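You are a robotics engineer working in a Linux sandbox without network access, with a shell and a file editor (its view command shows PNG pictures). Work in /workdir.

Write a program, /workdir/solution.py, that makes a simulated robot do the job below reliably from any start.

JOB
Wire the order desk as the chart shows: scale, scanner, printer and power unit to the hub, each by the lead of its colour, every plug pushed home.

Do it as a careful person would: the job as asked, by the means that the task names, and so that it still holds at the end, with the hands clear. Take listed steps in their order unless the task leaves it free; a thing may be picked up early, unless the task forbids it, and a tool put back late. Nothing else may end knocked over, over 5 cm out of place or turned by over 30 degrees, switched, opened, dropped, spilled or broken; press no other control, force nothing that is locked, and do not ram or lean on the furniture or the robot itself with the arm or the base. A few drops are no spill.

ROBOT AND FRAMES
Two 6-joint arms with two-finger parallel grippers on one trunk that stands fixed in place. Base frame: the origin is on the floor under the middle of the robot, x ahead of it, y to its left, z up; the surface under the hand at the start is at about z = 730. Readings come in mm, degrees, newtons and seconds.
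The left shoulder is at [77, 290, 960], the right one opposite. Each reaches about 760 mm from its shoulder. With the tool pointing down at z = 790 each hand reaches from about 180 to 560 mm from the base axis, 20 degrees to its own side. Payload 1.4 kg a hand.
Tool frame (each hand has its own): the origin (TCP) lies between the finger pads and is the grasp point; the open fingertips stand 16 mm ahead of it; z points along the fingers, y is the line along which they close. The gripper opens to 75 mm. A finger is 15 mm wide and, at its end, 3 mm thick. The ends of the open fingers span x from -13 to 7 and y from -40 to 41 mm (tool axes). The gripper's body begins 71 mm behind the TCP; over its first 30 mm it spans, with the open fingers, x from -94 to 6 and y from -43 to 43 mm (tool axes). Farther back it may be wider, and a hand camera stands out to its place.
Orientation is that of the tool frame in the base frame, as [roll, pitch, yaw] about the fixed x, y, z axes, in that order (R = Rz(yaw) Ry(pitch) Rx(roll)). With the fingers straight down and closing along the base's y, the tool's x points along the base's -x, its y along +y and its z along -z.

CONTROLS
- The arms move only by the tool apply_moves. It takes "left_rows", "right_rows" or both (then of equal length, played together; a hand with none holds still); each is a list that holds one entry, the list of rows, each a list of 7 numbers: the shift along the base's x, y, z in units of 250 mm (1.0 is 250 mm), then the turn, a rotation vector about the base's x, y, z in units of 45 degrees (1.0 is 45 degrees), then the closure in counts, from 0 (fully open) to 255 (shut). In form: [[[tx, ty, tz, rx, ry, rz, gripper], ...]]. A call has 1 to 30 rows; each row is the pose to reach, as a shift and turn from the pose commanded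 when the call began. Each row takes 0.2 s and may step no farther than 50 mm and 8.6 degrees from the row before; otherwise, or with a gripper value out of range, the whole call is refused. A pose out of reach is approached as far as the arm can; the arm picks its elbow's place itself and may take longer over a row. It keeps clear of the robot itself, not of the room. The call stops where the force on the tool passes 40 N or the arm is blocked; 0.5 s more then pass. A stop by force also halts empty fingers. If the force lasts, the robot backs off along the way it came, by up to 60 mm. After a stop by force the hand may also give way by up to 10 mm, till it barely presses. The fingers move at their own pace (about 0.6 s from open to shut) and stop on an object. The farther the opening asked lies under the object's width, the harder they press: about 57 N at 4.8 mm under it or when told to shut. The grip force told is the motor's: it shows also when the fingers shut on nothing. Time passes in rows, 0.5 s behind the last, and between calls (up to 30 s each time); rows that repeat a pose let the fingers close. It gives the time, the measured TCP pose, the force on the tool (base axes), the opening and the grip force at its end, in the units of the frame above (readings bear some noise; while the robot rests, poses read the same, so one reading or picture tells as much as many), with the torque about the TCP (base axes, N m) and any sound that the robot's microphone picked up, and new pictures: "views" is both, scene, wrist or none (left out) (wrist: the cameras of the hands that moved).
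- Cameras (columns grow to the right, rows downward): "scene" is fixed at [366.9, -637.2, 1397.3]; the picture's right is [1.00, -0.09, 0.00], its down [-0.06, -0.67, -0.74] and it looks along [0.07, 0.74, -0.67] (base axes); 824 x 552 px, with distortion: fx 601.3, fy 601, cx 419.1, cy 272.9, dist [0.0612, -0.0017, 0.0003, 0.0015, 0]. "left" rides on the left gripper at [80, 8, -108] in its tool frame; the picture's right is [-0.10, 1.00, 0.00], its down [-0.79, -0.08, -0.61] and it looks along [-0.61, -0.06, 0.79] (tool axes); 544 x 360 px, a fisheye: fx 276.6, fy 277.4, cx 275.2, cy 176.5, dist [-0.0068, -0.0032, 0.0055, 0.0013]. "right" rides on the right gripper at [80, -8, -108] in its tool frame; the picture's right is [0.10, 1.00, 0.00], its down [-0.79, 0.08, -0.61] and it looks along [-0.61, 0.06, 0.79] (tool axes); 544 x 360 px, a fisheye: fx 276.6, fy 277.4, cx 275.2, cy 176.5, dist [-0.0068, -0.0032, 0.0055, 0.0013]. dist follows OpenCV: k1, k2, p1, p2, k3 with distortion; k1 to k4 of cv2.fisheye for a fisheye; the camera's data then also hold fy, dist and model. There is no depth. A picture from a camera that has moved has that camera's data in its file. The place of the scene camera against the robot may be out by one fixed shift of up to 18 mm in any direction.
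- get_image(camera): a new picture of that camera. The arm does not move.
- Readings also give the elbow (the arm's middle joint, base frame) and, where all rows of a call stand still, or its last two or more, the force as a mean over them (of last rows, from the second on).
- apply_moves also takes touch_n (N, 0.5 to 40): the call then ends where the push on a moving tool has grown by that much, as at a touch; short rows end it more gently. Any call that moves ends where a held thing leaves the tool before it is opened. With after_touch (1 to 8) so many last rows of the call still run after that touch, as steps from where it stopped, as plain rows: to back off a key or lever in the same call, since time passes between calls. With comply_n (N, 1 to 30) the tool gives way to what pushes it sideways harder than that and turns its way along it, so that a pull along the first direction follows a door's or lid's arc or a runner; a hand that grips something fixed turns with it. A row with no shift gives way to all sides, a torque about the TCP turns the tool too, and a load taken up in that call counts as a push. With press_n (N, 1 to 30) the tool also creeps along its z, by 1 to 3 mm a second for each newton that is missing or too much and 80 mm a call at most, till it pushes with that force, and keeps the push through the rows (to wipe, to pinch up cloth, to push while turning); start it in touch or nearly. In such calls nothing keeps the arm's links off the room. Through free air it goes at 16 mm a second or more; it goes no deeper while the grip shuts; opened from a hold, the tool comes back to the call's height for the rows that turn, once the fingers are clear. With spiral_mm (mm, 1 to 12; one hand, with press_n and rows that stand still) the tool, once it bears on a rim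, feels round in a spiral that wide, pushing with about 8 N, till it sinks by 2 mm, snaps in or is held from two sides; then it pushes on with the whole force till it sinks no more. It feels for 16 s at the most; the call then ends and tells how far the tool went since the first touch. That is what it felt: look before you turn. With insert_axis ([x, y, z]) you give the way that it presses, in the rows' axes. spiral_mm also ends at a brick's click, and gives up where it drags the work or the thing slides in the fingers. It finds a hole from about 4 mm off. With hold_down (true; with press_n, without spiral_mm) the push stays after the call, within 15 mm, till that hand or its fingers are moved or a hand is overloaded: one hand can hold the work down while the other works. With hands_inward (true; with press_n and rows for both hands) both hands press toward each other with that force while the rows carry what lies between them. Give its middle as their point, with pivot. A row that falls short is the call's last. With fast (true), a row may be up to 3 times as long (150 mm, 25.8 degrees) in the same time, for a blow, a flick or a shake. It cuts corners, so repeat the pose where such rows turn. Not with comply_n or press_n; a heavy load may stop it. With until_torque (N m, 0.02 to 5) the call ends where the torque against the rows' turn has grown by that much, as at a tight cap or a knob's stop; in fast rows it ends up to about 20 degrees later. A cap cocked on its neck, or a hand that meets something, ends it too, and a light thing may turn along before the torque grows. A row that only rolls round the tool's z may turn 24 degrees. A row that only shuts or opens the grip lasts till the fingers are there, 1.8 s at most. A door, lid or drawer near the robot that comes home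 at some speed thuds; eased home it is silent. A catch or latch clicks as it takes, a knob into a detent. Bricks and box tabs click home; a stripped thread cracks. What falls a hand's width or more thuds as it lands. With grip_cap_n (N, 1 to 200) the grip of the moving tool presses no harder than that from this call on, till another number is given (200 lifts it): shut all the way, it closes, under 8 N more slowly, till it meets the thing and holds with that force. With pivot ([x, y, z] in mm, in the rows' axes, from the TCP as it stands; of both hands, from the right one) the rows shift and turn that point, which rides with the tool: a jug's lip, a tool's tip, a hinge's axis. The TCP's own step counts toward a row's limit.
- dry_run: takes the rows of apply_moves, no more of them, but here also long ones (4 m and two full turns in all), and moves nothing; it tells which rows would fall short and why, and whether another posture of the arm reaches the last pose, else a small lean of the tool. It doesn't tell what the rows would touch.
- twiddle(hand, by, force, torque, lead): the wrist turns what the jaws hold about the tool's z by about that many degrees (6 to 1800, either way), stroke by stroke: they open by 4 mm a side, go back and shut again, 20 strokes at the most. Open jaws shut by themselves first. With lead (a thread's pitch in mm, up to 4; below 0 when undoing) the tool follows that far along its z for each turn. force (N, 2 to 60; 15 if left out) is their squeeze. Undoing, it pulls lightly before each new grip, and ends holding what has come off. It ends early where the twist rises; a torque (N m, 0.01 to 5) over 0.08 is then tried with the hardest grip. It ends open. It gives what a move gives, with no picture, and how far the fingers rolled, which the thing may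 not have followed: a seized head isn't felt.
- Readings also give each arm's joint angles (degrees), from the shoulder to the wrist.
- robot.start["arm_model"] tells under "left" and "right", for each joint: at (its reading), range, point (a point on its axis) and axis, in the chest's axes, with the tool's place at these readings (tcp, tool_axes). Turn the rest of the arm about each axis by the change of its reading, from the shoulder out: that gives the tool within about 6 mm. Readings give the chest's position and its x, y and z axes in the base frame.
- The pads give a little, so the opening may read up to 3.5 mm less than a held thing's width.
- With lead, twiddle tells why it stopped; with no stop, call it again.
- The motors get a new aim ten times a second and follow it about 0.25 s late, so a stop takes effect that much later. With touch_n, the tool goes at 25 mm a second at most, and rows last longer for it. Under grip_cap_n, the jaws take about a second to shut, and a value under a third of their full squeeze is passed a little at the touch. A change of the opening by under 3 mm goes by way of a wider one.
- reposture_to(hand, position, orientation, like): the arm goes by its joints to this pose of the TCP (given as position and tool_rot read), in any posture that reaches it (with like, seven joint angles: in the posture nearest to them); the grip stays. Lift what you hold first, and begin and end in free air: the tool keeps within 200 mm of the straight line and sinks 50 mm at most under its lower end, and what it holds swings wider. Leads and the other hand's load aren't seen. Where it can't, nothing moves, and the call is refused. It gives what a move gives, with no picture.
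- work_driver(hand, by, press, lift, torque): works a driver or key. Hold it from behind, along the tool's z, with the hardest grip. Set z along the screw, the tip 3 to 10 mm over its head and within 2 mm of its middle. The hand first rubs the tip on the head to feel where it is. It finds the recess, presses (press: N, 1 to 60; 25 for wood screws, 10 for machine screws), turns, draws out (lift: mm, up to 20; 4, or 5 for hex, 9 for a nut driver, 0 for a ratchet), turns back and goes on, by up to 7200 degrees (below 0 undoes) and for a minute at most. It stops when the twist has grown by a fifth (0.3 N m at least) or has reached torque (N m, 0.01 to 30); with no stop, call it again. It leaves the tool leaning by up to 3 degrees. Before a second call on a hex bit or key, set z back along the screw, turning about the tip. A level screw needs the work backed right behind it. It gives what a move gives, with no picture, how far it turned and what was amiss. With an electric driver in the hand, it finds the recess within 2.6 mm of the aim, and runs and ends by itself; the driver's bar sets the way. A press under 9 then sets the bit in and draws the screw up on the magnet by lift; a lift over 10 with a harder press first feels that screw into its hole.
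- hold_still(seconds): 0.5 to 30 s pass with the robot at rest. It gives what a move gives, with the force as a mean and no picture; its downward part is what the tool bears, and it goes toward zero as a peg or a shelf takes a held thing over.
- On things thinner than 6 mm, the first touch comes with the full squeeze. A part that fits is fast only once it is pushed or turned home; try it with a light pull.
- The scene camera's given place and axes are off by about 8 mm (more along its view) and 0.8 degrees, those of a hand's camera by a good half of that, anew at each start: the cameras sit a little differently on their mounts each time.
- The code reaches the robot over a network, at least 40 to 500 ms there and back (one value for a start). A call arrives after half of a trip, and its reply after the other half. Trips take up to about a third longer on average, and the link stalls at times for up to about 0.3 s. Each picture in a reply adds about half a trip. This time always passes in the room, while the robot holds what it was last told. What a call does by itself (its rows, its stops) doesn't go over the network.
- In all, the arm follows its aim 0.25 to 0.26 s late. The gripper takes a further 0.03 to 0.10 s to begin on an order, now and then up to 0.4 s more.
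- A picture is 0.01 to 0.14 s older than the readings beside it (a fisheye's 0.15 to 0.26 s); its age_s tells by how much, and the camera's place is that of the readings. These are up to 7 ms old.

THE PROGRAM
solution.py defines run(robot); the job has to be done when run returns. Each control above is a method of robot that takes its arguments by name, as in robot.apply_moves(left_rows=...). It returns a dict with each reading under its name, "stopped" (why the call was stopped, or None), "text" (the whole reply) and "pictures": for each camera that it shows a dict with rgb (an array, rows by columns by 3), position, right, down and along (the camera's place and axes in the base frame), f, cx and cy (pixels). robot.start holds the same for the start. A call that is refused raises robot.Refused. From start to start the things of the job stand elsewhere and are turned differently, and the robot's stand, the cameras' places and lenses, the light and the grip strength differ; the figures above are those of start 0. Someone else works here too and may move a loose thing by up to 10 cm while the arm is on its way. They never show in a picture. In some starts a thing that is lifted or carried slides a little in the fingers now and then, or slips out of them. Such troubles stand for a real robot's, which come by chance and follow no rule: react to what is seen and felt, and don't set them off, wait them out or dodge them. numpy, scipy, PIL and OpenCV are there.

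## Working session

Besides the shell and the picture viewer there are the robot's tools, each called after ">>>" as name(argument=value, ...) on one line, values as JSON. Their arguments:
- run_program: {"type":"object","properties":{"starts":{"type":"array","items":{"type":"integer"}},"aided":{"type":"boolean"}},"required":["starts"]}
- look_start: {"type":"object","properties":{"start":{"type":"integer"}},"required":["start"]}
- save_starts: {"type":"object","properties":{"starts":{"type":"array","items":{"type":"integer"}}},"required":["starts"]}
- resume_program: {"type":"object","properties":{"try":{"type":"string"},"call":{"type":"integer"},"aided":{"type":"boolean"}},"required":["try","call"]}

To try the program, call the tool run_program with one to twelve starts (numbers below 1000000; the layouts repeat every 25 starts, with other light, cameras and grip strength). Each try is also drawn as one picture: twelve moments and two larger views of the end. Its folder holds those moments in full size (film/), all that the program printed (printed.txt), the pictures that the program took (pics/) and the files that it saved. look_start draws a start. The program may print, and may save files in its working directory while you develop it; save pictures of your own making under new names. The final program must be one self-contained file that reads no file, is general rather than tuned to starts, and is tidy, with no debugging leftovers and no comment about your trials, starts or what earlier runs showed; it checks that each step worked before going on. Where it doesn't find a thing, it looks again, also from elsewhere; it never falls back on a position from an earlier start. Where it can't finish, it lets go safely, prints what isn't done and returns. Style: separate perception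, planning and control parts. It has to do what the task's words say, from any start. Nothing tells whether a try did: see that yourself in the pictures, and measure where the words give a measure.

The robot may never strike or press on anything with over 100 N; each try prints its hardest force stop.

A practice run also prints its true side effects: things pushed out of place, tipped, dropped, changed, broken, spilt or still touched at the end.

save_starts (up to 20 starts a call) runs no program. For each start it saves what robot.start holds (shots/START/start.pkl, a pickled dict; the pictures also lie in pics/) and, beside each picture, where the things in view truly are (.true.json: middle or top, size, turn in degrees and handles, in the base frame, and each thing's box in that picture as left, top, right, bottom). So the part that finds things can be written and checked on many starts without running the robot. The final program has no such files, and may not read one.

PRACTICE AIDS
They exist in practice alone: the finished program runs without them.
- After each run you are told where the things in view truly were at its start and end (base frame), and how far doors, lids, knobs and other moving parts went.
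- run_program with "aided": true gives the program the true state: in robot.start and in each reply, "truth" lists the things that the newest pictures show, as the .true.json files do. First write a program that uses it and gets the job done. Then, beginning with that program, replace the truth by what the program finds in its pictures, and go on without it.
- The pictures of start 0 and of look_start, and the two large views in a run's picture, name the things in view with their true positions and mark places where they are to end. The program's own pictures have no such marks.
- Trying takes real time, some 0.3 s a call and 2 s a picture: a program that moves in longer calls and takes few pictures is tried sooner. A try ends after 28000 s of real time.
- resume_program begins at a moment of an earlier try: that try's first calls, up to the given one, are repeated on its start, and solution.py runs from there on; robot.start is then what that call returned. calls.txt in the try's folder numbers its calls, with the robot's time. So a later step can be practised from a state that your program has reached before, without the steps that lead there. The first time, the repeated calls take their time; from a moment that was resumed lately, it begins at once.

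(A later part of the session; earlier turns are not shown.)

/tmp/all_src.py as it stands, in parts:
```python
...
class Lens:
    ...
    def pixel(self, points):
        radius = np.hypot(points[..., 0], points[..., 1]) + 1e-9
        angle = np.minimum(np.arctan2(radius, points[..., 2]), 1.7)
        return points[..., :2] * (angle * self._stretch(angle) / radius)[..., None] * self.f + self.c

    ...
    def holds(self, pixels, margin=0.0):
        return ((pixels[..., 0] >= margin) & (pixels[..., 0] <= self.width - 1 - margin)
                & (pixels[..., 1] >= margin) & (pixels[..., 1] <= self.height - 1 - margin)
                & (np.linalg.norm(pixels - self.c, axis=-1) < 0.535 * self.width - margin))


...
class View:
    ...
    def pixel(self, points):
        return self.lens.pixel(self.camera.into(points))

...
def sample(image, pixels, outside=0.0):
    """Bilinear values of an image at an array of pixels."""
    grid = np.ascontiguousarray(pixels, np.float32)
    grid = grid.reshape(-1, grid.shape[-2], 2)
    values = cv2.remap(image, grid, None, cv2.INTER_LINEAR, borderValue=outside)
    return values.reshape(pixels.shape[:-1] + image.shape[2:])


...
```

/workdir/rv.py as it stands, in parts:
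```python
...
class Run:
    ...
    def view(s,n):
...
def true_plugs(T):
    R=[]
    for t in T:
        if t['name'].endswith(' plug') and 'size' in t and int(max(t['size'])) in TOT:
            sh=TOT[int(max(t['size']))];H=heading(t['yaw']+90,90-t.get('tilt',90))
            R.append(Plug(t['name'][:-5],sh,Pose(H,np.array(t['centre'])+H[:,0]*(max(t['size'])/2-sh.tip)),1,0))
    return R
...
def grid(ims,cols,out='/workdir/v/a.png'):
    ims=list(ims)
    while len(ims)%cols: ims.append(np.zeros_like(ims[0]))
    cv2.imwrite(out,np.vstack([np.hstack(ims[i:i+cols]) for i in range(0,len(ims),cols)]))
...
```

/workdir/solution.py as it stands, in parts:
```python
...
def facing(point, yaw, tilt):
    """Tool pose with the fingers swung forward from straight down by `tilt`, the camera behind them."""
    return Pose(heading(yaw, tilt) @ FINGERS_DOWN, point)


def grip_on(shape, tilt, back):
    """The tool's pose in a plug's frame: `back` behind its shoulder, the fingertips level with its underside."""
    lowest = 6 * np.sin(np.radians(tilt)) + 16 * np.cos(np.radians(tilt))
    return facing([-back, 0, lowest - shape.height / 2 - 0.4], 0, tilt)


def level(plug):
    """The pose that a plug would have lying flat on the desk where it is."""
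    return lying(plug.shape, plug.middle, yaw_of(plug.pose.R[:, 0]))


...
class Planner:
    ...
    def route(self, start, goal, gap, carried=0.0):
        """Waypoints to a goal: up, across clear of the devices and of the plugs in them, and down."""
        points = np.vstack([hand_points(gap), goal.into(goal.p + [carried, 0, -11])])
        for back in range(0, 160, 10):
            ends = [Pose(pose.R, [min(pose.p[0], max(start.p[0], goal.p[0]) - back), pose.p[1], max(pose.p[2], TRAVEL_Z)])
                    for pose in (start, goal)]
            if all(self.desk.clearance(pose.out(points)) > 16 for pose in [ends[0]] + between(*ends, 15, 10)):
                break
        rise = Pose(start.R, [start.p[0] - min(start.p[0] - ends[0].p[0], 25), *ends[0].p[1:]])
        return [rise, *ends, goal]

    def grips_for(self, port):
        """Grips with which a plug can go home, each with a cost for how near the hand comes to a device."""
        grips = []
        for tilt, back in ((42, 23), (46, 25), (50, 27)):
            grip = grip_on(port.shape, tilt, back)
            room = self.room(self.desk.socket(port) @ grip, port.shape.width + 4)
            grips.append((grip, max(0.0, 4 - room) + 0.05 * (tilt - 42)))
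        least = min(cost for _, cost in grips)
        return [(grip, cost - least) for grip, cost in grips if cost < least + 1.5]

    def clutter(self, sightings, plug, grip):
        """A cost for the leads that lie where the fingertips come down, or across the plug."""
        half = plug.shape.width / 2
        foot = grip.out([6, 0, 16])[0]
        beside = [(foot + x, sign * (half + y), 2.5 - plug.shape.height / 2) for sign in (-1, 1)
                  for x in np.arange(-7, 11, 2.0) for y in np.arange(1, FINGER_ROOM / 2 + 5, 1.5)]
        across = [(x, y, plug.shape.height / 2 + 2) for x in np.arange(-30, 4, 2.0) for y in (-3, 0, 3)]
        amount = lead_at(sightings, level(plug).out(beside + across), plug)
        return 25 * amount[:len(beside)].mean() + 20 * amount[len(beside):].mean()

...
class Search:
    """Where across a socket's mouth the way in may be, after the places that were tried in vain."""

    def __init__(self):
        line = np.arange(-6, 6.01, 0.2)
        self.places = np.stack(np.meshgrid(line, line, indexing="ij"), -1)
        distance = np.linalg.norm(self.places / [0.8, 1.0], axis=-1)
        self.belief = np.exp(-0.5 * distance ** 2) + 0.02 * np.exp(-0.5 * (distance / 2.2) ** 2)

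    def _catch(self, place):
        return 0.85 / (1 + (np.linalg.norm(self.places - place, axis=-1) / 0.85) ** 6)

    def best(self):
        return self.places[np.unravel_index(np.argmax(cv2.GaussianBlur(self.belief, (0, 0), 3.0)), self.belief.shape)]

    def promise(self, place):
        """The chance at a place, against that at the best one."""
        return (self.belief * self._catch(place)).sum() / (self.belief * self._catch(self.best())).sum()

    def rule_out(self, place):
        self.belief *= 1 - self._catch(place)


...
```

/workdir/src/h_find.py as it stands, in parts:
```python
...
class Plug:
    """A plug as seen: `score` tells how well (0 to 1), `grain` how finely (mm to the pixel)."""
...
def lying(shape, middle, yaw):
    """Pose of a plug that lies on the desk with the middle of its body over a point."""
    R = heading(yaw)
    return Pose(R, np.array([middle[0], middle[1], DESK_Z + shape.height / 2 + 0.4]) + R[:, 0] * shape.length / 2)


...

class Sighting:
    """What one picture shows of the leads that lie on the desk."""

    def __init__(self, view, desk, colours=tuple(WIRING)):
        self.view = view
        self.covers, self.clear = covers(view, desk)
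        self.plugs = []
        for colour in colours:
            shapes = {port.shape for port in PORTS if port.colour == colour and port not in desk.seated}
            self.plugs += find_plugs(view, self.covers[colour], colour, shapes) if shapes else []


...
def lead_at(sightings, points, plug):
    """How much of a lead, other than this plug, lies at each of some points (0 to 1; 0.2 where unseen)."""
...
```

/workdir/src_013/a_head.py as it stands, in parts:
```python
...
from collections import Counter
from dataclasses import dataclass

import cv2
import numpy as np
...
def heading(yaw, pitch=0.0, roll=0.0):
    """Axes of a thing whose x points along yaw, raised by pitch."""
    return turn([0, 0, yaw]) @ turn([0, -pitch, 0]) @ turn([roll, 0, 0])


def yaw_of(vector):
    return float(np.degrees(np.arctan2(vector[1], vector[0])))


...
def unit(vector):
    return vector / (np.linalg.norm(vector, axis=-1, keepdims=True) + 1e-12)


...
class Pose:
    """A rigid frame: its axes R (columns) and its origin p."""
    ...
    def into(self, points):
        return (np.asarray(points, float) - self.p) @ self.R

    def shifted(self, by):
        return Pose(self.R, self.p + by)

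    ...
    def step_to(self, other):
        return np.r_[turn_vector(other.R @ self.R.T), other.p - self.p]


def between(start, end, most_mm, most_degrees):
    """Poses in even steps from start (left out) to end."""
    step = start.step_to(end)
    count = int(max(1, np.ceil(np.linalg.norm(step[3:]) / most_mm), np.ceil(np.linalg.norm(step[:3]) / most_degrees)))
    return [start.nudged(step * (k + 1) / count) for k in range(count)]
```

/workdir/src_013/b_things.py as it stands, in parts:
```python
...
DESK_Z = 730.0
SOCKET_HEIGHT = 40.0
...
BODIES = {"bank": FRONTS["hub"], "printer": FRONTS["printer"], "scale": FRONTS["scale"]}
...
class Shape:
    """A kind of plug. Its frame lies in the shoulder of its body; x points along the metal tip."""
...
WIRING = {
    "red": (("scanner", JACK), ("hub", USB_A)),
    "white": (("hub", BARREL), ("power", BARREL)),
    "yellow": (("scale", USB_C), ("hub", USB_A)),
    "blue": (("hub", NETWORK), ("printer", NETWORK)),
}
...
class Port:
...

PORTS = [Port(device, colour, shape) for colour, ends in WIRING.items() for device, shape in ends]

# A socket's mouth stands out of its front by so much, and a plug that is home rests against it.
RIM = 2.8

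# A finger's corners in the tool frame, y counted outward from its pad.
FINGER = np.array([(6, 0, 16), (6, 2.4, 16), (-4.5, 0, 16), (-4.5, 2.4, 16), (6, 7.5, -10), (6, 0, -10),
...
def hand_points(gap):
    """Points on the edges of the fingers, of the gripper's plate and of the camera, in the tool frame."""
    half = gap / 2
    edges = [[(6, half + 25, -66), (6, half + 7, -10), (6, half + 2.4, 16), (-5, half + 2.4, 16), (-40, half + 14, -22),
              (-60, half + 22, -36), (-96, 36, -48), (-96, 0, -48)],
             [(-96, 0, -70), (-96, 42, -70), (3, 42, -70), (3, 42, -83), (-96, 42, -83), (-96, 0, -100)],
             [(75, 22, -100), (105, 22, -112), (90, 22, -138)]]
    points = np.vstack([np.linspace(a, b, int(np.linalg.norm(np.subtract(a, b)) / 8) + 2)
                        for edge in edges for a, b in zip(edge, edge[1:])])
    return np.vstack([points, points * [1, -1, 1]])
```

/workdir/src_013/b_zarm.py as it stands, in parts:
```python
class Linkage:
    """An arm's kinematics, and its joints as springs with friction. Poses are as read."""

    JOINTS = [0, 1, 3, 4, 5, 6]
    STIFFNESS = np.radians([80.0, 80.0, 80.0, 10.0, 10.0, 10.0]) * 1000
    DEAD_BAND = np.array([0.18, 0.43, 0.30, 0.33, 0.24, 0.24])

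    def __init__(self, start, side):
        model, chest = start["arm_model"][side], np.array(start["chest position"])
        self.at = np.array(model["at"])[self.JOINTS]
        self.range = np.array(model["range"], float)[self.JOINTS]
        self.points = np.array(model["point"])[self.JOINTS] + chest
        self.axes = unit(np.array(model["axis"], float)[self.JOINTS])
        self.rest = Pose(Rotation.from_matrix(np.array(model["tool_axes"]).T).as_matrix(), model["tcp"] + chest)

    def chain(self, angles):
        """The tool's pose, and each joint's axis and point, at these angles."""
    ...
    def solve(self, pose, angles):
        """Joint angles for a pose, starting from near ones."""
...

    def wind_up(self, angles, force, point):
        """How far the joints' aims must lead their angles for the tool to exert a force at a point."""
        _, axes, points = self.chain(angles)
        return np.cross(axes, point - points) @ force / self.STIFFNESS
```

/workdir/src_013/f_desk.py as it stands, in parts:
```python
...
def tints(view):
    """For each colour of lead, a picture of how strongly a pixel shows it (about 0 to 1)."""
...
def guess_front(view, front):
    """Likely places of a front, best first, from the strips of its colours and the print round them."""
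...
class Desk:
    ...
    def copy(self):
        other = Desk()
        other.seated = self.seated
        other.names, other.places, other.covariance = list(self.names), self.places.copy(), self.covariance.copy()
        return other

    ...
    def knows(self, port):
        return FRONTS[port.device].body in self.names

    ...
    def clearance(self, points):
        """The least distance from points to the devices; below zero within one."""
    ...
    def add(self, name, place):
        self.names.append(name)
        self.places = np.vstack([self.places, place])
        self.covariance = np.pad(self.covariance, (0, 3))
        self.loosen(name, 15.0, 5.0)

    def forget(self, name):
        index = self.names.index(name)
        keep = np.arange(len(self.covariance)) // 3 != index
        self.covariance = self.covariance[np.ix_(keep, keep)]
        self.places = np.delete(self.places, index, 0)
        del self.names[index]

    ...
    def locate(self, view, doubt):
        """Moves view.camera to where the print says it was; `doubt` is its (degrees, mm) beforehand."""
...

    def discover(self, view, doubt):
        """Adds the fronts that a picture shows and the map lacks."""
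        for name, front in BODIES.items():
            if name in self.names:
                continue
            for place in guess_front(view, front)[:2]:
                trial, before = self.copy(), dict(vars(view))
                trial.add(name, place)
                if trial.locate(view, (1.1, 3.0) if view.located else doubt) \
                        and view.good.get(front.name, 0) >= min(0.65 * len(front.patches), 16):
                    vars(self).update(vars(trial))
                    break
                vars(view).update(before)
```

```bash
cd /workdir && grep -ho "heard: [a-z ,;]*" runs/013_start*/log.txt | sort | uniq -c; python - <<'E'
p='src/b_things.py';s=open(p).read()
s=s.replace("RIM = 2.8","RIM = 0.8")
s=s.replace('''PORTS = [Port(device, colour, shape) for colour, ends in WIRING.items() for device, shape in ends]
''','''PORTS = [Port(device, colour, shape) for colour, ends in WIRING.items() for device, shape in ends]
MATE = {port: other for port in PORTS for other in PORTS if other.colour == port.colour and other != port}

# A lead's length between its boots.
LEAD_LENGTH = {"red": 250.0, "white": 250.0, "yellow": 340.0, "blue": 340.0}
''')
s=s.replace("[(75, 22, -100), (105, 22, -112), (90, 22, -138)]]","[(75, 22, -100), (105, 22, -112), (90, 22, -138)], [(105, 22, -112), (105, 0, -112)]]")
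open(p,'w').write(s)

p='src/a_head.py';s=open(p).read()
s=s.replace("from dataclasses import dataclass\n","from dataclasses import dataclass\nfrom functools import lru_cache\n")
open(p,'w').write(s)

p='src/f_desk.py';s=open(p).read()
i=s.index("    def discover(self")
s=s[:i]+'''    def discover(self, view, doubt):
        """Adds the fronts that a picture shows and the map lacks, or has at a place that they have left."""
        for name, front in BODIES.items():
            if name in self.names and (name == "bank" or not view.located or view.good.get(name, 0) >= 4):
                continue
            for place in guess_front(view, front)[:2]:
                trial, before = self.copy(), dict(vars(view))
                if name in trial.names:
                    trial.forget(name)
                trial.add(name, place)
                if trial.locate(view, (1.1, 3.0) if view.located else doubt) \\
                        and view.good.get(front.name, 0) >= min(0.65 * len(front.patches), 10 if front.pale else 16):
                    vars(self).update(vars(trial))
                    break
                vars(view).update(before)
'''
open(p,'w').write(s)

p='src/h_find.py';s=open(p).read()
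s=s.replace('''class Sighting:''','''def filled(view, desk, port):
    """Whether a picture shows a plug in a port's socket; None where it cannot tell."""
    socket = desk.socket(port)
    eye = socket.into(view.camera.p)
    if not view.located or view.good.get(port.device, 0) < 2 or np.linalg.norm(eye) > 340 or abs(eye[1]) > -0.9 * eye[0]:
        return None
    pixels = view.pixel(socket.out([(x, y, port.shape.height / 2 - 1) for x in range(-14, -3, 2) for y in (-3, 0, 3)]))
    if not view.lens.holds(pixels, 3).all() or sample(ndimage.binary_dilation(view.hidden, iterations=3) * 1.0, pixels[None]).any():
        return None
    share = np.mean(sample(tints(view)[port.colour], pixels[None]) > (-0.25 if port.colour == "white" else 0.15))
    return True if share > 0.6 else False if share < 0.3 else None


class Sighting:''')
open(p,'w').write(s)
E
cat > src/i_plan.py <<'E'


# ======================================================================================
# Planning
# ======================================================================================

FINGERS_DOWN = np.diag([-1.0, 1.0, -1.0])
FINGER_ROOM = 12.0
HOVER = 38.0
TRAVEL_Z = DESK_Z + 80.0
NEAREST_CAMERA_X = 184.0

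# Grips as (tilt, back): those with which a plug can go into a socket, and steeper ones to move it about.
PLUGGING_GRIPS = ((42, 23), (46, 25), (50, 27))
MOVING_GRIPS = ((-10, 6), (5, 9), (20, 14), (35, 19))


def facing(point, yaw, tilt):
    """Tool pose with the fingers swung forward from straight down by `tilt`, the camera behind them."""
    return Pose(heading(yaw, tilt) @ FINGERS_DOWN, point)


def grip_on(shape, tilt, back):
    """The tool's pose in a plug's frame: `back` behind its shoulder, the fingertips level with its underside."""
    lowest = 6 * np.sin(np.radians(tilt)) + 16 * np.cos(np.radians(tilt))
    return facing([-back, 0, lowest - shape.height / 2 - 0.4], 0, tilt)


def level(plug):
    """The pose that a plug would have lying flat on the desk where it is."""
    return lying(plug.shape, plug.middle, yaw_of(plug.pose.R[:, 0]))


def over(grasp):
    """Where the hand waits and looks before it comes down to a grasp."""
    return grasp.shifted([0, 0, HOVER] - 6 * np.array([grasp.R[1, 1], -grasp.R[0, 1], 0]))


class RaisedLead:
    """The rough course of a lead from a plug in its socket. It is stiff, and only slowly sinks to the desk."""

    def __init__(self, port, socket, far_end):
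        shape, t = port.shape, np.linspace(0, 1, 50)[:, None]
        rigid = shape.length + Shape.BOOT
        start, end = socket.out([-rigid, 0, 0]), far_end.out([-rigid, 0, 0])
        for handle in range(40, 260, 10):
            curve = ((1 - t) ** 2 * ((1 + 2 * t) * start - 3 * t * handle * socket.R[:, 0])
                     + t ** 2 * ((3 - 2 * t) * end - 3 * (1 - t) * handle * far_end.R[:, 0]))
            run = np.r_[0, np.cumsum(np.linalg.norm(np.diff(curve, axis=0), axis=1))]
            if run[-1] >= LEAD_LENGTH[port.colour]:
                break
        curve[:, 2] = DESK_Z + 2.5 + (SOCKET_HEIGHT - 2.5) * np.exp(-(run / 100) ** 2)
        along = np.arange(0, rigid, 4.0)
        near = run < 135
        self.points = np.vstack([socket.out(np.outer(-along, [1, 0, 0])), curve[near]])
        self.run = np.r_[along, rigid + run[near]]
        self.radius = np.interp(self.run, [shape.length, shape.length + 1, rigid], [shape.width / 2, 4.0, 2.3])

    def clash(self, points, doubt=2.0):
        """A cost, up to 12, for how much things with these points would bear on the lead as they come down."""
        points = points[points[:, 2] < DESK_Z + SOCKET_HEIGHT + 10]
        apart = np.linalg.norm(self.points[:, None, :2] - points[None, :, :2], axis=-1) - self.radius[:, None]
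        spread = doubt + 0.07 * np.maximum(self.run - 40, 0)
        hit = 1 / (1 + np.exp(np.minimum(1.7 * (apart - 3) / spread[:, None], 30)))
        depth = np.clip(((self.points[:, 2] + self.radius)[:, None] - points[None, :, 2]) / 25, 0, 1)
        stiffness = np.interp(self.run, [45, 75, 115, 170], [12, 4.5, 2, 1])
        return float((stiffness * (hit * depth).max(1)).max())


def taking(shape, pose, grip):
    """Points of a lying plug and of the open hand round it."""
    axis = [(x, 0, shape.height / 2) for x in np.arange(-shape.length, 1, 4)]
    return pose.out(np.vstack([axis, grip.out(hand_points(shape.width + FINGER_ROOM))]))


def dragged(plug, mate, socket):
    """Where a plug may lie once the other end of its lead has been taken to its socket."""
    pose, length = level(plug), LEAD_LENGTH[plug.colour]
    moved = (socket.p - mate.pose.p) * [1, 1, 0]
    ahead, aside, _ = moved @ pose.R
    push = np.interp(length, [250, 340], [0.25, 0.05])
    swing = -0.28 * aside - 1.6 * push * ahead * np.sign(pose.into(mate.middle)[1])
    middle = plug.middle + push * moved
    span = (socket.p - middle) * [1, 1, 0]
    middle = middle + unit(span) * max(0.0, np.linalg.norm(span) - 0.87 * length)
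    return lying(plug.shape, middle, yaw_of(pose.R[:, 0]) + np.clip(swing, -60, 60))


class Outlook:
    """Looks ahead over all orders of plugging in, for one in which no raised lead covers a loose plug."""

    def __init__(self, desk, plugs):
        self.desk = desk
        self.plugs = {port: plug for port, plug in plugs.items() if desk.knows(port)}
        self.seated = frozenset(filter(desk.knows, desk.seated))
        self.place, self.lead, self.clash, self.rest = map(lru_cache(None), (self.place, self.lead, self.clash, self.rest))

    def place(self, port, mate_moved):
        plug = self.plugs[port]
        return dragged(plug, self.plugs[MATE[port]], self.desk.socket(MATE[port])) if mate_moved else level(plug)

    def lead(self, port, mate_in):
        mate, socket = MATE[port], self.desk.socket(port)
        if mate_in:
            return RaisedLead(port, socket, self.desk.socket(mate))
        if mate in self.plugs:
            return RaisedLead(port, socket, self.place(mate, port in self.plugs))
        return RaisedLead(port, socket, socket @ Pose(None, [-60, 70 if PORTS.index(port) % 2 else -70, -35]))

    def leads(self):
        """The leads that are raised now, by port."""
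        return {port: self.lead(port, MATE[port] in self.seated) for port in self.seated}

    def clash(self, raised, mate_in, port, mate_moved):
        points = taking(port.shape, self.place(port, mate_moved), grip_on(port.shape, *PLUGGING_GRIPS[0]))
        return self.lead(raised, mate_in).clash(points, 7.0 if mate_moved else 4.0)

    def rest(self, done, spared=None):
        """The least cost of the ports that are left after those in `done`, with one plug moved out of the way."""
        raised, costs = self.seated | done, []
        for port in self.plugs.keys() - done:
            cost = 0.0
            if port != spared:
                moved = MATE[port] in done
                cost = (yaw_of(self.place(port, moved).R[:, 0]) / 55) ** 2
                cost += sum(self.clash(other, MATE[other] in raised, port, moved) for other in raised)
            costs.append(cost + self.rest(done | {port}, spared))
        return min(costs, default=0.0)


@dataclass
class Step:
    """One hand takes a plug and plugs it in ("plug"), lays it down at a spot ("move"),
    pulls it out of its socket to lay it down ("unplug"), or pushes it home again ("press")."""
    kind: str
    port: Port
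    plug: Plug
    side: str
    grip: Pose
    cost: float
    spot: Pose = None

    @property
    def key(self):
        return self.kind, self.port, self.side


class Planner:
    def __init__(self, desk, linkages):
        self.desk, self.linkages = desk, linkages

    def room(self, tool, gap):
        return self.desk.clearance(tool.out(hand_points(gap)))

    def strain(self, side, tool):
        """From 0 for a pose that an arm takes with ease to 1 at a joint's end; infinite where it cannot."""
        linkage = self.linkages[side]
        if tool.out([80, 0, -108])[0] < NEAREST_CAMERA_X:
            return np.inf
        angles = linkage.solve(tool, linkage.at)
        spare = np.minimum(angles - linkage.range[:, 0], linkage.range[:, 1] - angles).min()
        if (spare < 6 or np.abs(linkage.pose(angles).step_to(tool)).max() > 0.5
                or self.desk.clearance(linkage.wrist_points(angles)) < Linkage.WRIST_RADIUS + 3):
            return np.inf
        return max(0.0, 1 - spare / 35)

    def can_take(self, side, grasp, shape):
        gap = shape.width + FINGER_ROOM
        return min(self.room(grasp, gap), self.room(over(grasp), gap) - 3) > 2 and np.isfinite(self.strain(side, grasp))

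    def route(self, start, goal, gap, carried=0.0):
        """Waypoints to a goal: up, across clear of the devices and of the plugs in them, and down."""
        points = np.vstack([hand_points(gap), goal.into(goal.p + [carried, 0, -11])])
        for back in range(0, 160, 10):
            ends = [Pose(pose.R, [min(pose.p[0], max(start.p[0], goal.p[0]) - back), pose.p[1], max(pose.p[2], TRAVEL_Z)])
                    for pose in (start, goal)]
            if all(self.desk.clearance(pose.out(points)) > 16 for pose in [ends[0]] + between(*ends, 15, 10)):
                break
        rise = Pose(start.R, [start.p[0] - min(start.p[0] - ends[0].p[0], 25), *ends[0].p[1:]])
        return [rise, *ends, goal]

    def room_at(self, port, grip):
        """How near the hand comes to a device while the plug goes in."""
        socket = self.desk.socket(port)
        return min(self.room(socket @ Pose(None, [-back, 0, 0]) @ grip, port.shape.width + 4) for back in (0, port.shape.tip + 8))

    def grips_for(self, port):
        """Grips with which a plug can go home, each with a cost for how near the hand comes to a device."""
        grips = [(grip_on(port.shape, tilt, back), 0.05 * (tilt - 42)) for tilt, back in PLUGGING_GRIPS]
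        grips = [(grip, cost + max(0.0, 4 - self.room_at(port, grip))) for grip, cost in grips]
        least = min(cost for _, cost in grips)
        return [(grip, cost - least) for grip, cost in grips if cost < least + 1.5]

    def is_cramped(self, port):
        return max(self.room_at(port, grip_on(port.shape, *grip)) for grip in PLUGGING_GRIPS) < 1.5

    def before(self, port, grip):
        """Where the hand waits and looks before it goes to a socket."""
        socket, gap = self.desk.socket(port), port.shape.width + FINGER_ROOM
        poses = [socket @ Pose(None, [-40 - port.shape.tip, aside, 22]) @ grip for aside in (0, 12, -12, 24, -24)]
        return max(poses, key=lambda pose: min(self.room(pose, gap), 10))

    def side_cost(self, side, port, grip):
        """A cost for working at a socket with this hand."""
        socket = self.desk.socket(port)
        across = (self.desk.pose("bank").p[1] / 2 - socket.p[1]) * (1 if side == "left" else -1)
        return max(0.0, across) / 60 + 2 * self.strain(side, socket @ grip)

    def clutter(self, sightings, plug, grip):
        """A cost for the leads that lie where the fingertips come down, or across the plug."""
        half = plug.shape.width / 2
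        foot = grip.out([6, 0, 16])[0]
        beside = [(foot + x, sign * (half + y), 2.5 - plug.shape.height / 2) for sign in (-1, 1)
                  for x in np.arange(-7, 11, 2.0) for y in np.arange(1, FINGER_ROOM / 2 + 5, 1.5)]
        across = [(x, y, plug.shape.height / 2 + 2) for x in np.arange(-30, 4, 2.0) for y in (-3, 0, 3)]
        amount = lead_at(sightings, level(plug).out(beside + across), plug)
        return 20 * amount[:len(beside)].mean() + 12 * amount[len(beside):].mean()

    def spot_for(self, sightings, plugs, step):
        """A free place in front of a port where its plug can be laid down in line with it, or None."""
        port, shape = step.port, step.port.shape
        socket, next_grip = self.desk.socket(port), self.grips_for(port)[0][0]
        others = {other: plug for other, plug in plugs.items() if other != port}
        outlook = Outlook(self.desk, others)
        leads = [(1.0, lead) for other, lead in outlook.leads().items() if other != port]
        leads += [(0.3, outlook.lead(other, False)) for other in outlook.plugs]
        patch = [(x, y, -3) for x in range(-45, 16, 3) for y in range(-18, 19, 3)]
        spots = []
        for back, aside in itertools.product((50, 70, 90, 110, 130), range(-80, 81, 20)):
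            spot = lying(shape, socket.out([-back, aside, 0]), yaw_of(socket.R[:, 0]))
            points = taking(shape, spot, next_grip)
            cost = (15 * lead_at(sightings, spot.out(patch), step.plug).mean() + abs(aside) / 100 + abs(back - 80) / 100
                    + sum(weight * lead.clash(points, 5.0) for weight, lead in leads)
                    + sum(5 * np.exp(-(spot.into(plug.middle)[1] / 28) ** 2 - (spot.into(plug.middle)[0] / 90) ** 2)
                          for plug in others.values()))
            spots.append((cost, spot))
        for _, spot in sorted(spots, key=lambda entry: entry[0]):
            if self.can_take(step.side, spot @ step.grip, shape) \
                    and any(self.can_take(side, spot @ next_grip, shape) for side in self.linkages):
                return spot
        return None

    def socket_steps(self, kind, port, cost):
        plug = Plug(port.colour, port.shape, self.desk.socket(port), 1.0, 0.0)
        grip = min(self.grips_for(port), key=lambda entry: entry[1])[0]
        return [Step(kind, port, plug, side, grip, cost + self.side_cost(side, port, grip)) for side in self.linkages]

    def plug_steps(self, sightings, outlook, port):
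        """The ways to deal with one loose plug."""
        plug, leads = outlook.plugs[port], outlook.leads()
        pose = level(plug)
        cost = (yaw_of(pose.R[:, 0]) / 55) ** 2 + 4 * max(0.0, 0.8 - plug.score) - 0.5 * (MATE[port] in outlook.seated)
        ways = [("plug", grip, extra + outlook.rest(frozenset([port]))) for grip, extra in self.grips_for(port)]
        ways += [("move", grip_on(plug.shape, tilt, back), 4 + abs(tilt - 30) / 40 + outlook.rest(frozenset(), port))
                 for tilt, back in MOVING_GRIPS]
        steps, clashes = [], {}
        for kind, grip, extra in ways:
            points = taking(plug.shape, pose, grip)
            clashes = {other: lead.clash(points) for other, lead in leads.items()}
            if sum(clashes.values()) > 8:
                continue
            extra += cost + sum(clashes.values()) + self.clutter(sightings, plug, grip)
            for side in self.linkages:
                if self.can_take(side, pose @ grip, plug.shape):
                    strain = 2 * self.strain(side, pose @ grip) + (self.side_cost(side, port, grip) if kind == "plug" else 0)
                    steps.append(Step(kind, port, plug, side, grip, extra + strain))
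        for other in leads:
            clash = outlook.clash(other, MATE[other] in outlook.seated, port, False)
            if clash > 1:
                steps += self.socket_steps("unplug", other, 9 - 0.3 * clash + outlook.rest(frozenset(), port))
        return steps

    def next_step(self, sightings, plugs, failures):
        """The most promising step for the loose plugs, or None."""
        outlook = Outlook(self.desk, plugs)
        steps = [step for port in outlook.plugs for step in self.plug_steps(sightings, outlook, port)]
        for step in steps:
            step.cost += sum(count * (2.5 if key == step.key else 1.0 * (key[:2] == step.key[:2])) for key, count in failures.items())
        for step in sorted((step for step in steps if np.isfinite(step.cost)), key=lambda step: step.cost):
            if step.kind != "plug":
                step.spot = self.spot_for(sightings, plugs, step)
            if step.kind == "plug" or step.spot is not None:
                note_options(steps)
                return step
        return None


class Search:
    """Where across a socket's mouth the way in may be, after the places that were tried in vain."""

    def __init__(self):
        line = np.arange(-6, 6.01, 0.2)
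        self.places = np.stack(np.meshgrid(line, line, indexing="ij"), -1)
        distance = np.linalg.norm(self.places / [0.9, 1.1], axis=-1)
        self.belief = np.exp(-0.5 * distance ** 2) + 0.03 * np.exp(-0.5 * (distance / 2.2) ** 2)

    def _catch(self, place):
        return 0.85 / (1 + (np.linalg.norm(self.places - place, axis=-1) / 1.1) ** 6)

    def best(self):
        return self.places[np.unravel_index(np.argmax(cv2.GaussianBlur(self.belief, (0, 0), 3.5)), self.belief.shape)]

    def promise(self, place):
        """The chance at a place, against that at the best one."""
        return (self.belief * self._catch(place)).sum() / (self.belief * self._catch(self.best())).sum()

    def rule_out(self, place):
        self.belief *= 1 - self._catch(place)
E
python - <<'E'
p='/workdir/src/b_zarm.py';s=open(p).read()
s=s.replace('''    DEAD_BAND = np.array([0.18, 0.43, 0.30, 0.33, 0.24, 0.24])
''','''    DEAD_BAND = np.array([0.18, 0.43, 0.30, 0.33, 0.24, 0.24])
    WRIST_RADIUS = 36.0
''')
s=s.replace('''    def wind_up(''','''    def wrist_points(self, angles):
        """Middles of the balls that hold the wrist's motors."""
        tool, axes, points = self.chain(angles)
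        return np.vstack([np.linspace(tool.out([-44, 0, -115]), points[3], 6), points[4] + np.outer([-10, 15], axes[4])])

    def wind_up(''')
open(p,'w').write(s)
E
cat > /tmp/q.py <<'E'
exec(open('/workdir/rv.py').read())
st=pickle.load(open('/workdir/shots/0/start.pkl','rb'))
r=Run('013_start0');LK={s:Linkage(st,s) for s in ('left','right')}
v=r.view(410);err=Pose(*v.l['read']).step_to(v.tool)
for p in ([493.9,218.8,780.7],[503.3,217.4,772.2],[507.4,216.7,769.4]):
    T=Pose(v.tool.R,np.array(p)+err[3:]);a=LK['left'].solve(T,LK['left'].at)
    print([round(v.desk.clearance(q[None]),0) for q in LK['left'].wrist_points(a)])
out=[]
for l in r.looks:
    v=r.view(l['n']);a=LK[l['side']].solve(v.tool,LK[l['side']].at)
    if v.desk.names: out.append((round(v.desk.clearance(LK[l['side']].wrist_points(a))),l['n'],l['load'] and l['load'][1]))
print(sorted(out)[:40])
ims=[]
for d,n in (('013_start0',367),('013_start0',333),('013_start14',228),('013_start14',201),('013_start19',None),('013_start1',None)):
    r=Run(d);n=n or r.looks[-2]['n'];v=r.view(n);M=Pose()
    TP=[p for p in true_plugs(v.l['truth']) if p.middle[2]<745]
    plugs={}
    for q in PORTS:
        if q not in v.desk.seated:
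            c=[p for p in TP if p.colour==q.colour and p.shape is q.shape]
            if c: plugs[q]=c[0]
    O=Outlook(v.desk,plugs)
    im=np.clip(v.rgb,0,255).astype(np.uint8);im=(255*(im/255)**.7).astype(np.uint8)[:,:,::-1].copy()
    for q,L in O.leads().items():
        for px in v.pixel(L.points): cv2.circle(im,tuple(px.round().astype(int)),1,(0,255,0),-1)
    print(d,n,[(q.colour[0]+q.device[:3],filled(v,v.desk,q)) for q in PORTS if v.desk.knows(q)])
    print('   ',{q.colour[0]+q.device[:3]:{o.colour[0]+o.device[:3]:round(c,1) for o in O.seated for c in [O.clash(o,MATE[o] in O.seated,q,False)] if c>.1} for q in O.plugs})
    ims.append(im[::-1,::-1])
grid(ims,3)
E
python /tmp/q.py
```

```text
      1 heard: pop
     30 heard: snap
[np.float64(42.0), np.float64(43.0), np.float64(55.0), np.float64(73.0), np.float64(94.0), np.float64(117.0), np.float64(37.0), np.float64(33.0)]
[np.float64(32.0), np.float64(33.0), np.float64(42.0), np.float64(61.0), np.float64(83.0), np.float64(106.0), np.float64(26.0), np.float64(25.0)]
[np.float64(28.0), np.float64(28.0), np.float64(37.0), np.float64(56.0), np.float64(79.0), np.float64(102.0), np.float64(23.0), np.float64(22.0)]
[(33, 410, None), (35, 565, None), (40, 747, None), (44, 287, 'USB-C'), (44, 453, 'USB-C'), (45, 616, 'USB-C'), (51, 290, 'USB-C'), (52, 456, 'USB-C'), (53, 619, 'USB-C'), (55, 230, 'USB-C'), (56, 222, 'USB-C'), (57, 214, 'USB-C'), (58, 513, 'USB-C'), (59, 282, None), (59, 448, None), (60, 611, None), (61, 271, None), (62, 546, None), (63, 653, None), (66, 206, 'USB-C'), (68, 204, 'USB-C'), (68, 392, None), (69, 505, 'USB-C'), (70, 323, None), (72, 252, None), (72, 642, None), (76, 535, None), (83, 307, 'USB-C'), (83, 690, 'USB-C'), (83, 698, 'USB-C'), (84, 497, 'USB-C'), (84, 669, 'USB-C'), (84, 674, 'USB-C'),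 (84, 682, 'USB-C'), (85, 484, 'USB-C'), (85, 487, 'USB-C'), (85, 489, 'USB-C'), (85, 672, 'USB-C'), (86, 239, 'USB-C'), (86, 707, 'USB-C')]
013_start0 367 [('rsca', None), ('rhub', None), ('whub', None), ('wpow', None), ('ysca', None), ('yhub', None), ('bhub', None), ('bpri', None)]
    {'whub': {'bhub': 9.3}, 'ysca': {}, 'yhub': {'rsca': 10.4}}
013_start0 333 [('rsca', None), ('rhub', None), ('whub', None), ('wpow', None), ('ysca', None), ('yhub', None), ('bhub', None), ('bpri', None)]
    {'whub': {'bhub': 9.1}, 'ysca': {}, 'yhub': {'rsca': 10.4}}
013_start14 228 [('rsca', None), ('rhub', None), ('whub', None), ('wpow', None), ('ysca', None), ('yhub', None), ('bhub', None), ('bpri', None)]
    {'wpow': {'whub': 10.7}}
013_start14 201 [('rsca', None), ('rhub', None), ('whub', None), ('wpow', None), ('ysca', None), ('yhub', None), ('bhub', None), ('bpri', None)]
    {'wpow': {'whub': 10.8}, 'bpri': {}}
013_start19 508 [('rsca', None), ('rhub', None), ('whub', None), ('wpow', None), ('ysca', None), ('yhub', None), ('bhub', None), ('bpri', None)]
    {}
013_start1 579 [('rsca', None), ('rhub', None), ('whub', None), ('wpow', None), ('ysca', None), ('yhub', None), ('bhub', None), ('bpri', None)]
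    {}
```

```bash
cd /workdir && ls -la src/ && wc -l src/*.py shim.py && cat build.py
```

```text
total 120
drwxr-xr-x  2 agent agent  4096 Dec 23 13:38 .
drwxr-xr-x 10 agent agent  4096 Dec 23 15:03 ..
-rw-r--r--  1 agent agent  3035 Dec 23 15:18 a_head.py
-rw-r--r--  1 agent agent  6032 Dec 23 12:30 b_print.py
-rw-r--r--  1 agent agent  6383 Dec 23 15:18 b_things.py
-rw-r--r--  1 agent agent  2403 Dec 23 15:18 b_zarm.py
-rw-r--r--  1 agent agent  3405 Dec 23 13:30 c_view.py
-rw-r--r--  1 agent agent  6120 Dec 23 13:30 d_fronts.py
-rw-r--r--  1 agent agent  3238 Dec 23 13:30 e_hand.py
-rw-r--r--  1 agent agent  9164 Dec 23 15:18 f_desk.py
-rw-r--r--  1 agent agent  4442 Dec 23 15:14 g_plugs.py
-rw-r--r--  1 agent agent  8972 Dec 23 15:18 h_find.py
-rw-r--r--  1 agent agent 15898 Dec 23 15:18 i_plan.py
-rw-r--r--  1 agent agent  5733 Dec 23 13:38 k_hand.py
-rw-r--r--  1 agent agent 14090 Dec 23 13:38 l_job.py
   92 src/a_head.py
   70 src/b_print.py
  133 src/b_things.py
   50 src/b_zarm.py
   82 src/c_view.py
  118 src/d_fronts.py
   67 src/e_hand.py
  182 src/f_desk.py
   86 src/g_plugs.py
  175 src/h_find.py
  308 src/i_plan.py
  128 src/k_hand.py
  307 src/l_job.py
   68 shim.py
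 1866 total
import glob,sys,re
src=''.join(open(f).read() for f in sorted(glob.glob('/workdir/src/*.py')))
if sys.argv[1]=='dev':
    shim=open('/workdir/shim.py').read()
    if len(sys.argv)>2: shim=shim.replace('RESUME = None','RESUME = %r'%sys.argv[2])
    src+=shim
else:
    src=''.join(l for l in src.splitlines(True) if not re.match(r'\s*(note\w*\(|checkpoint\(|robot = Spy|job = resumed)',l))
compile(src,'solution.py','exec')
open('/workdir/solution.py','w').write(src);print(len(src.splitlines()),'lines')
```

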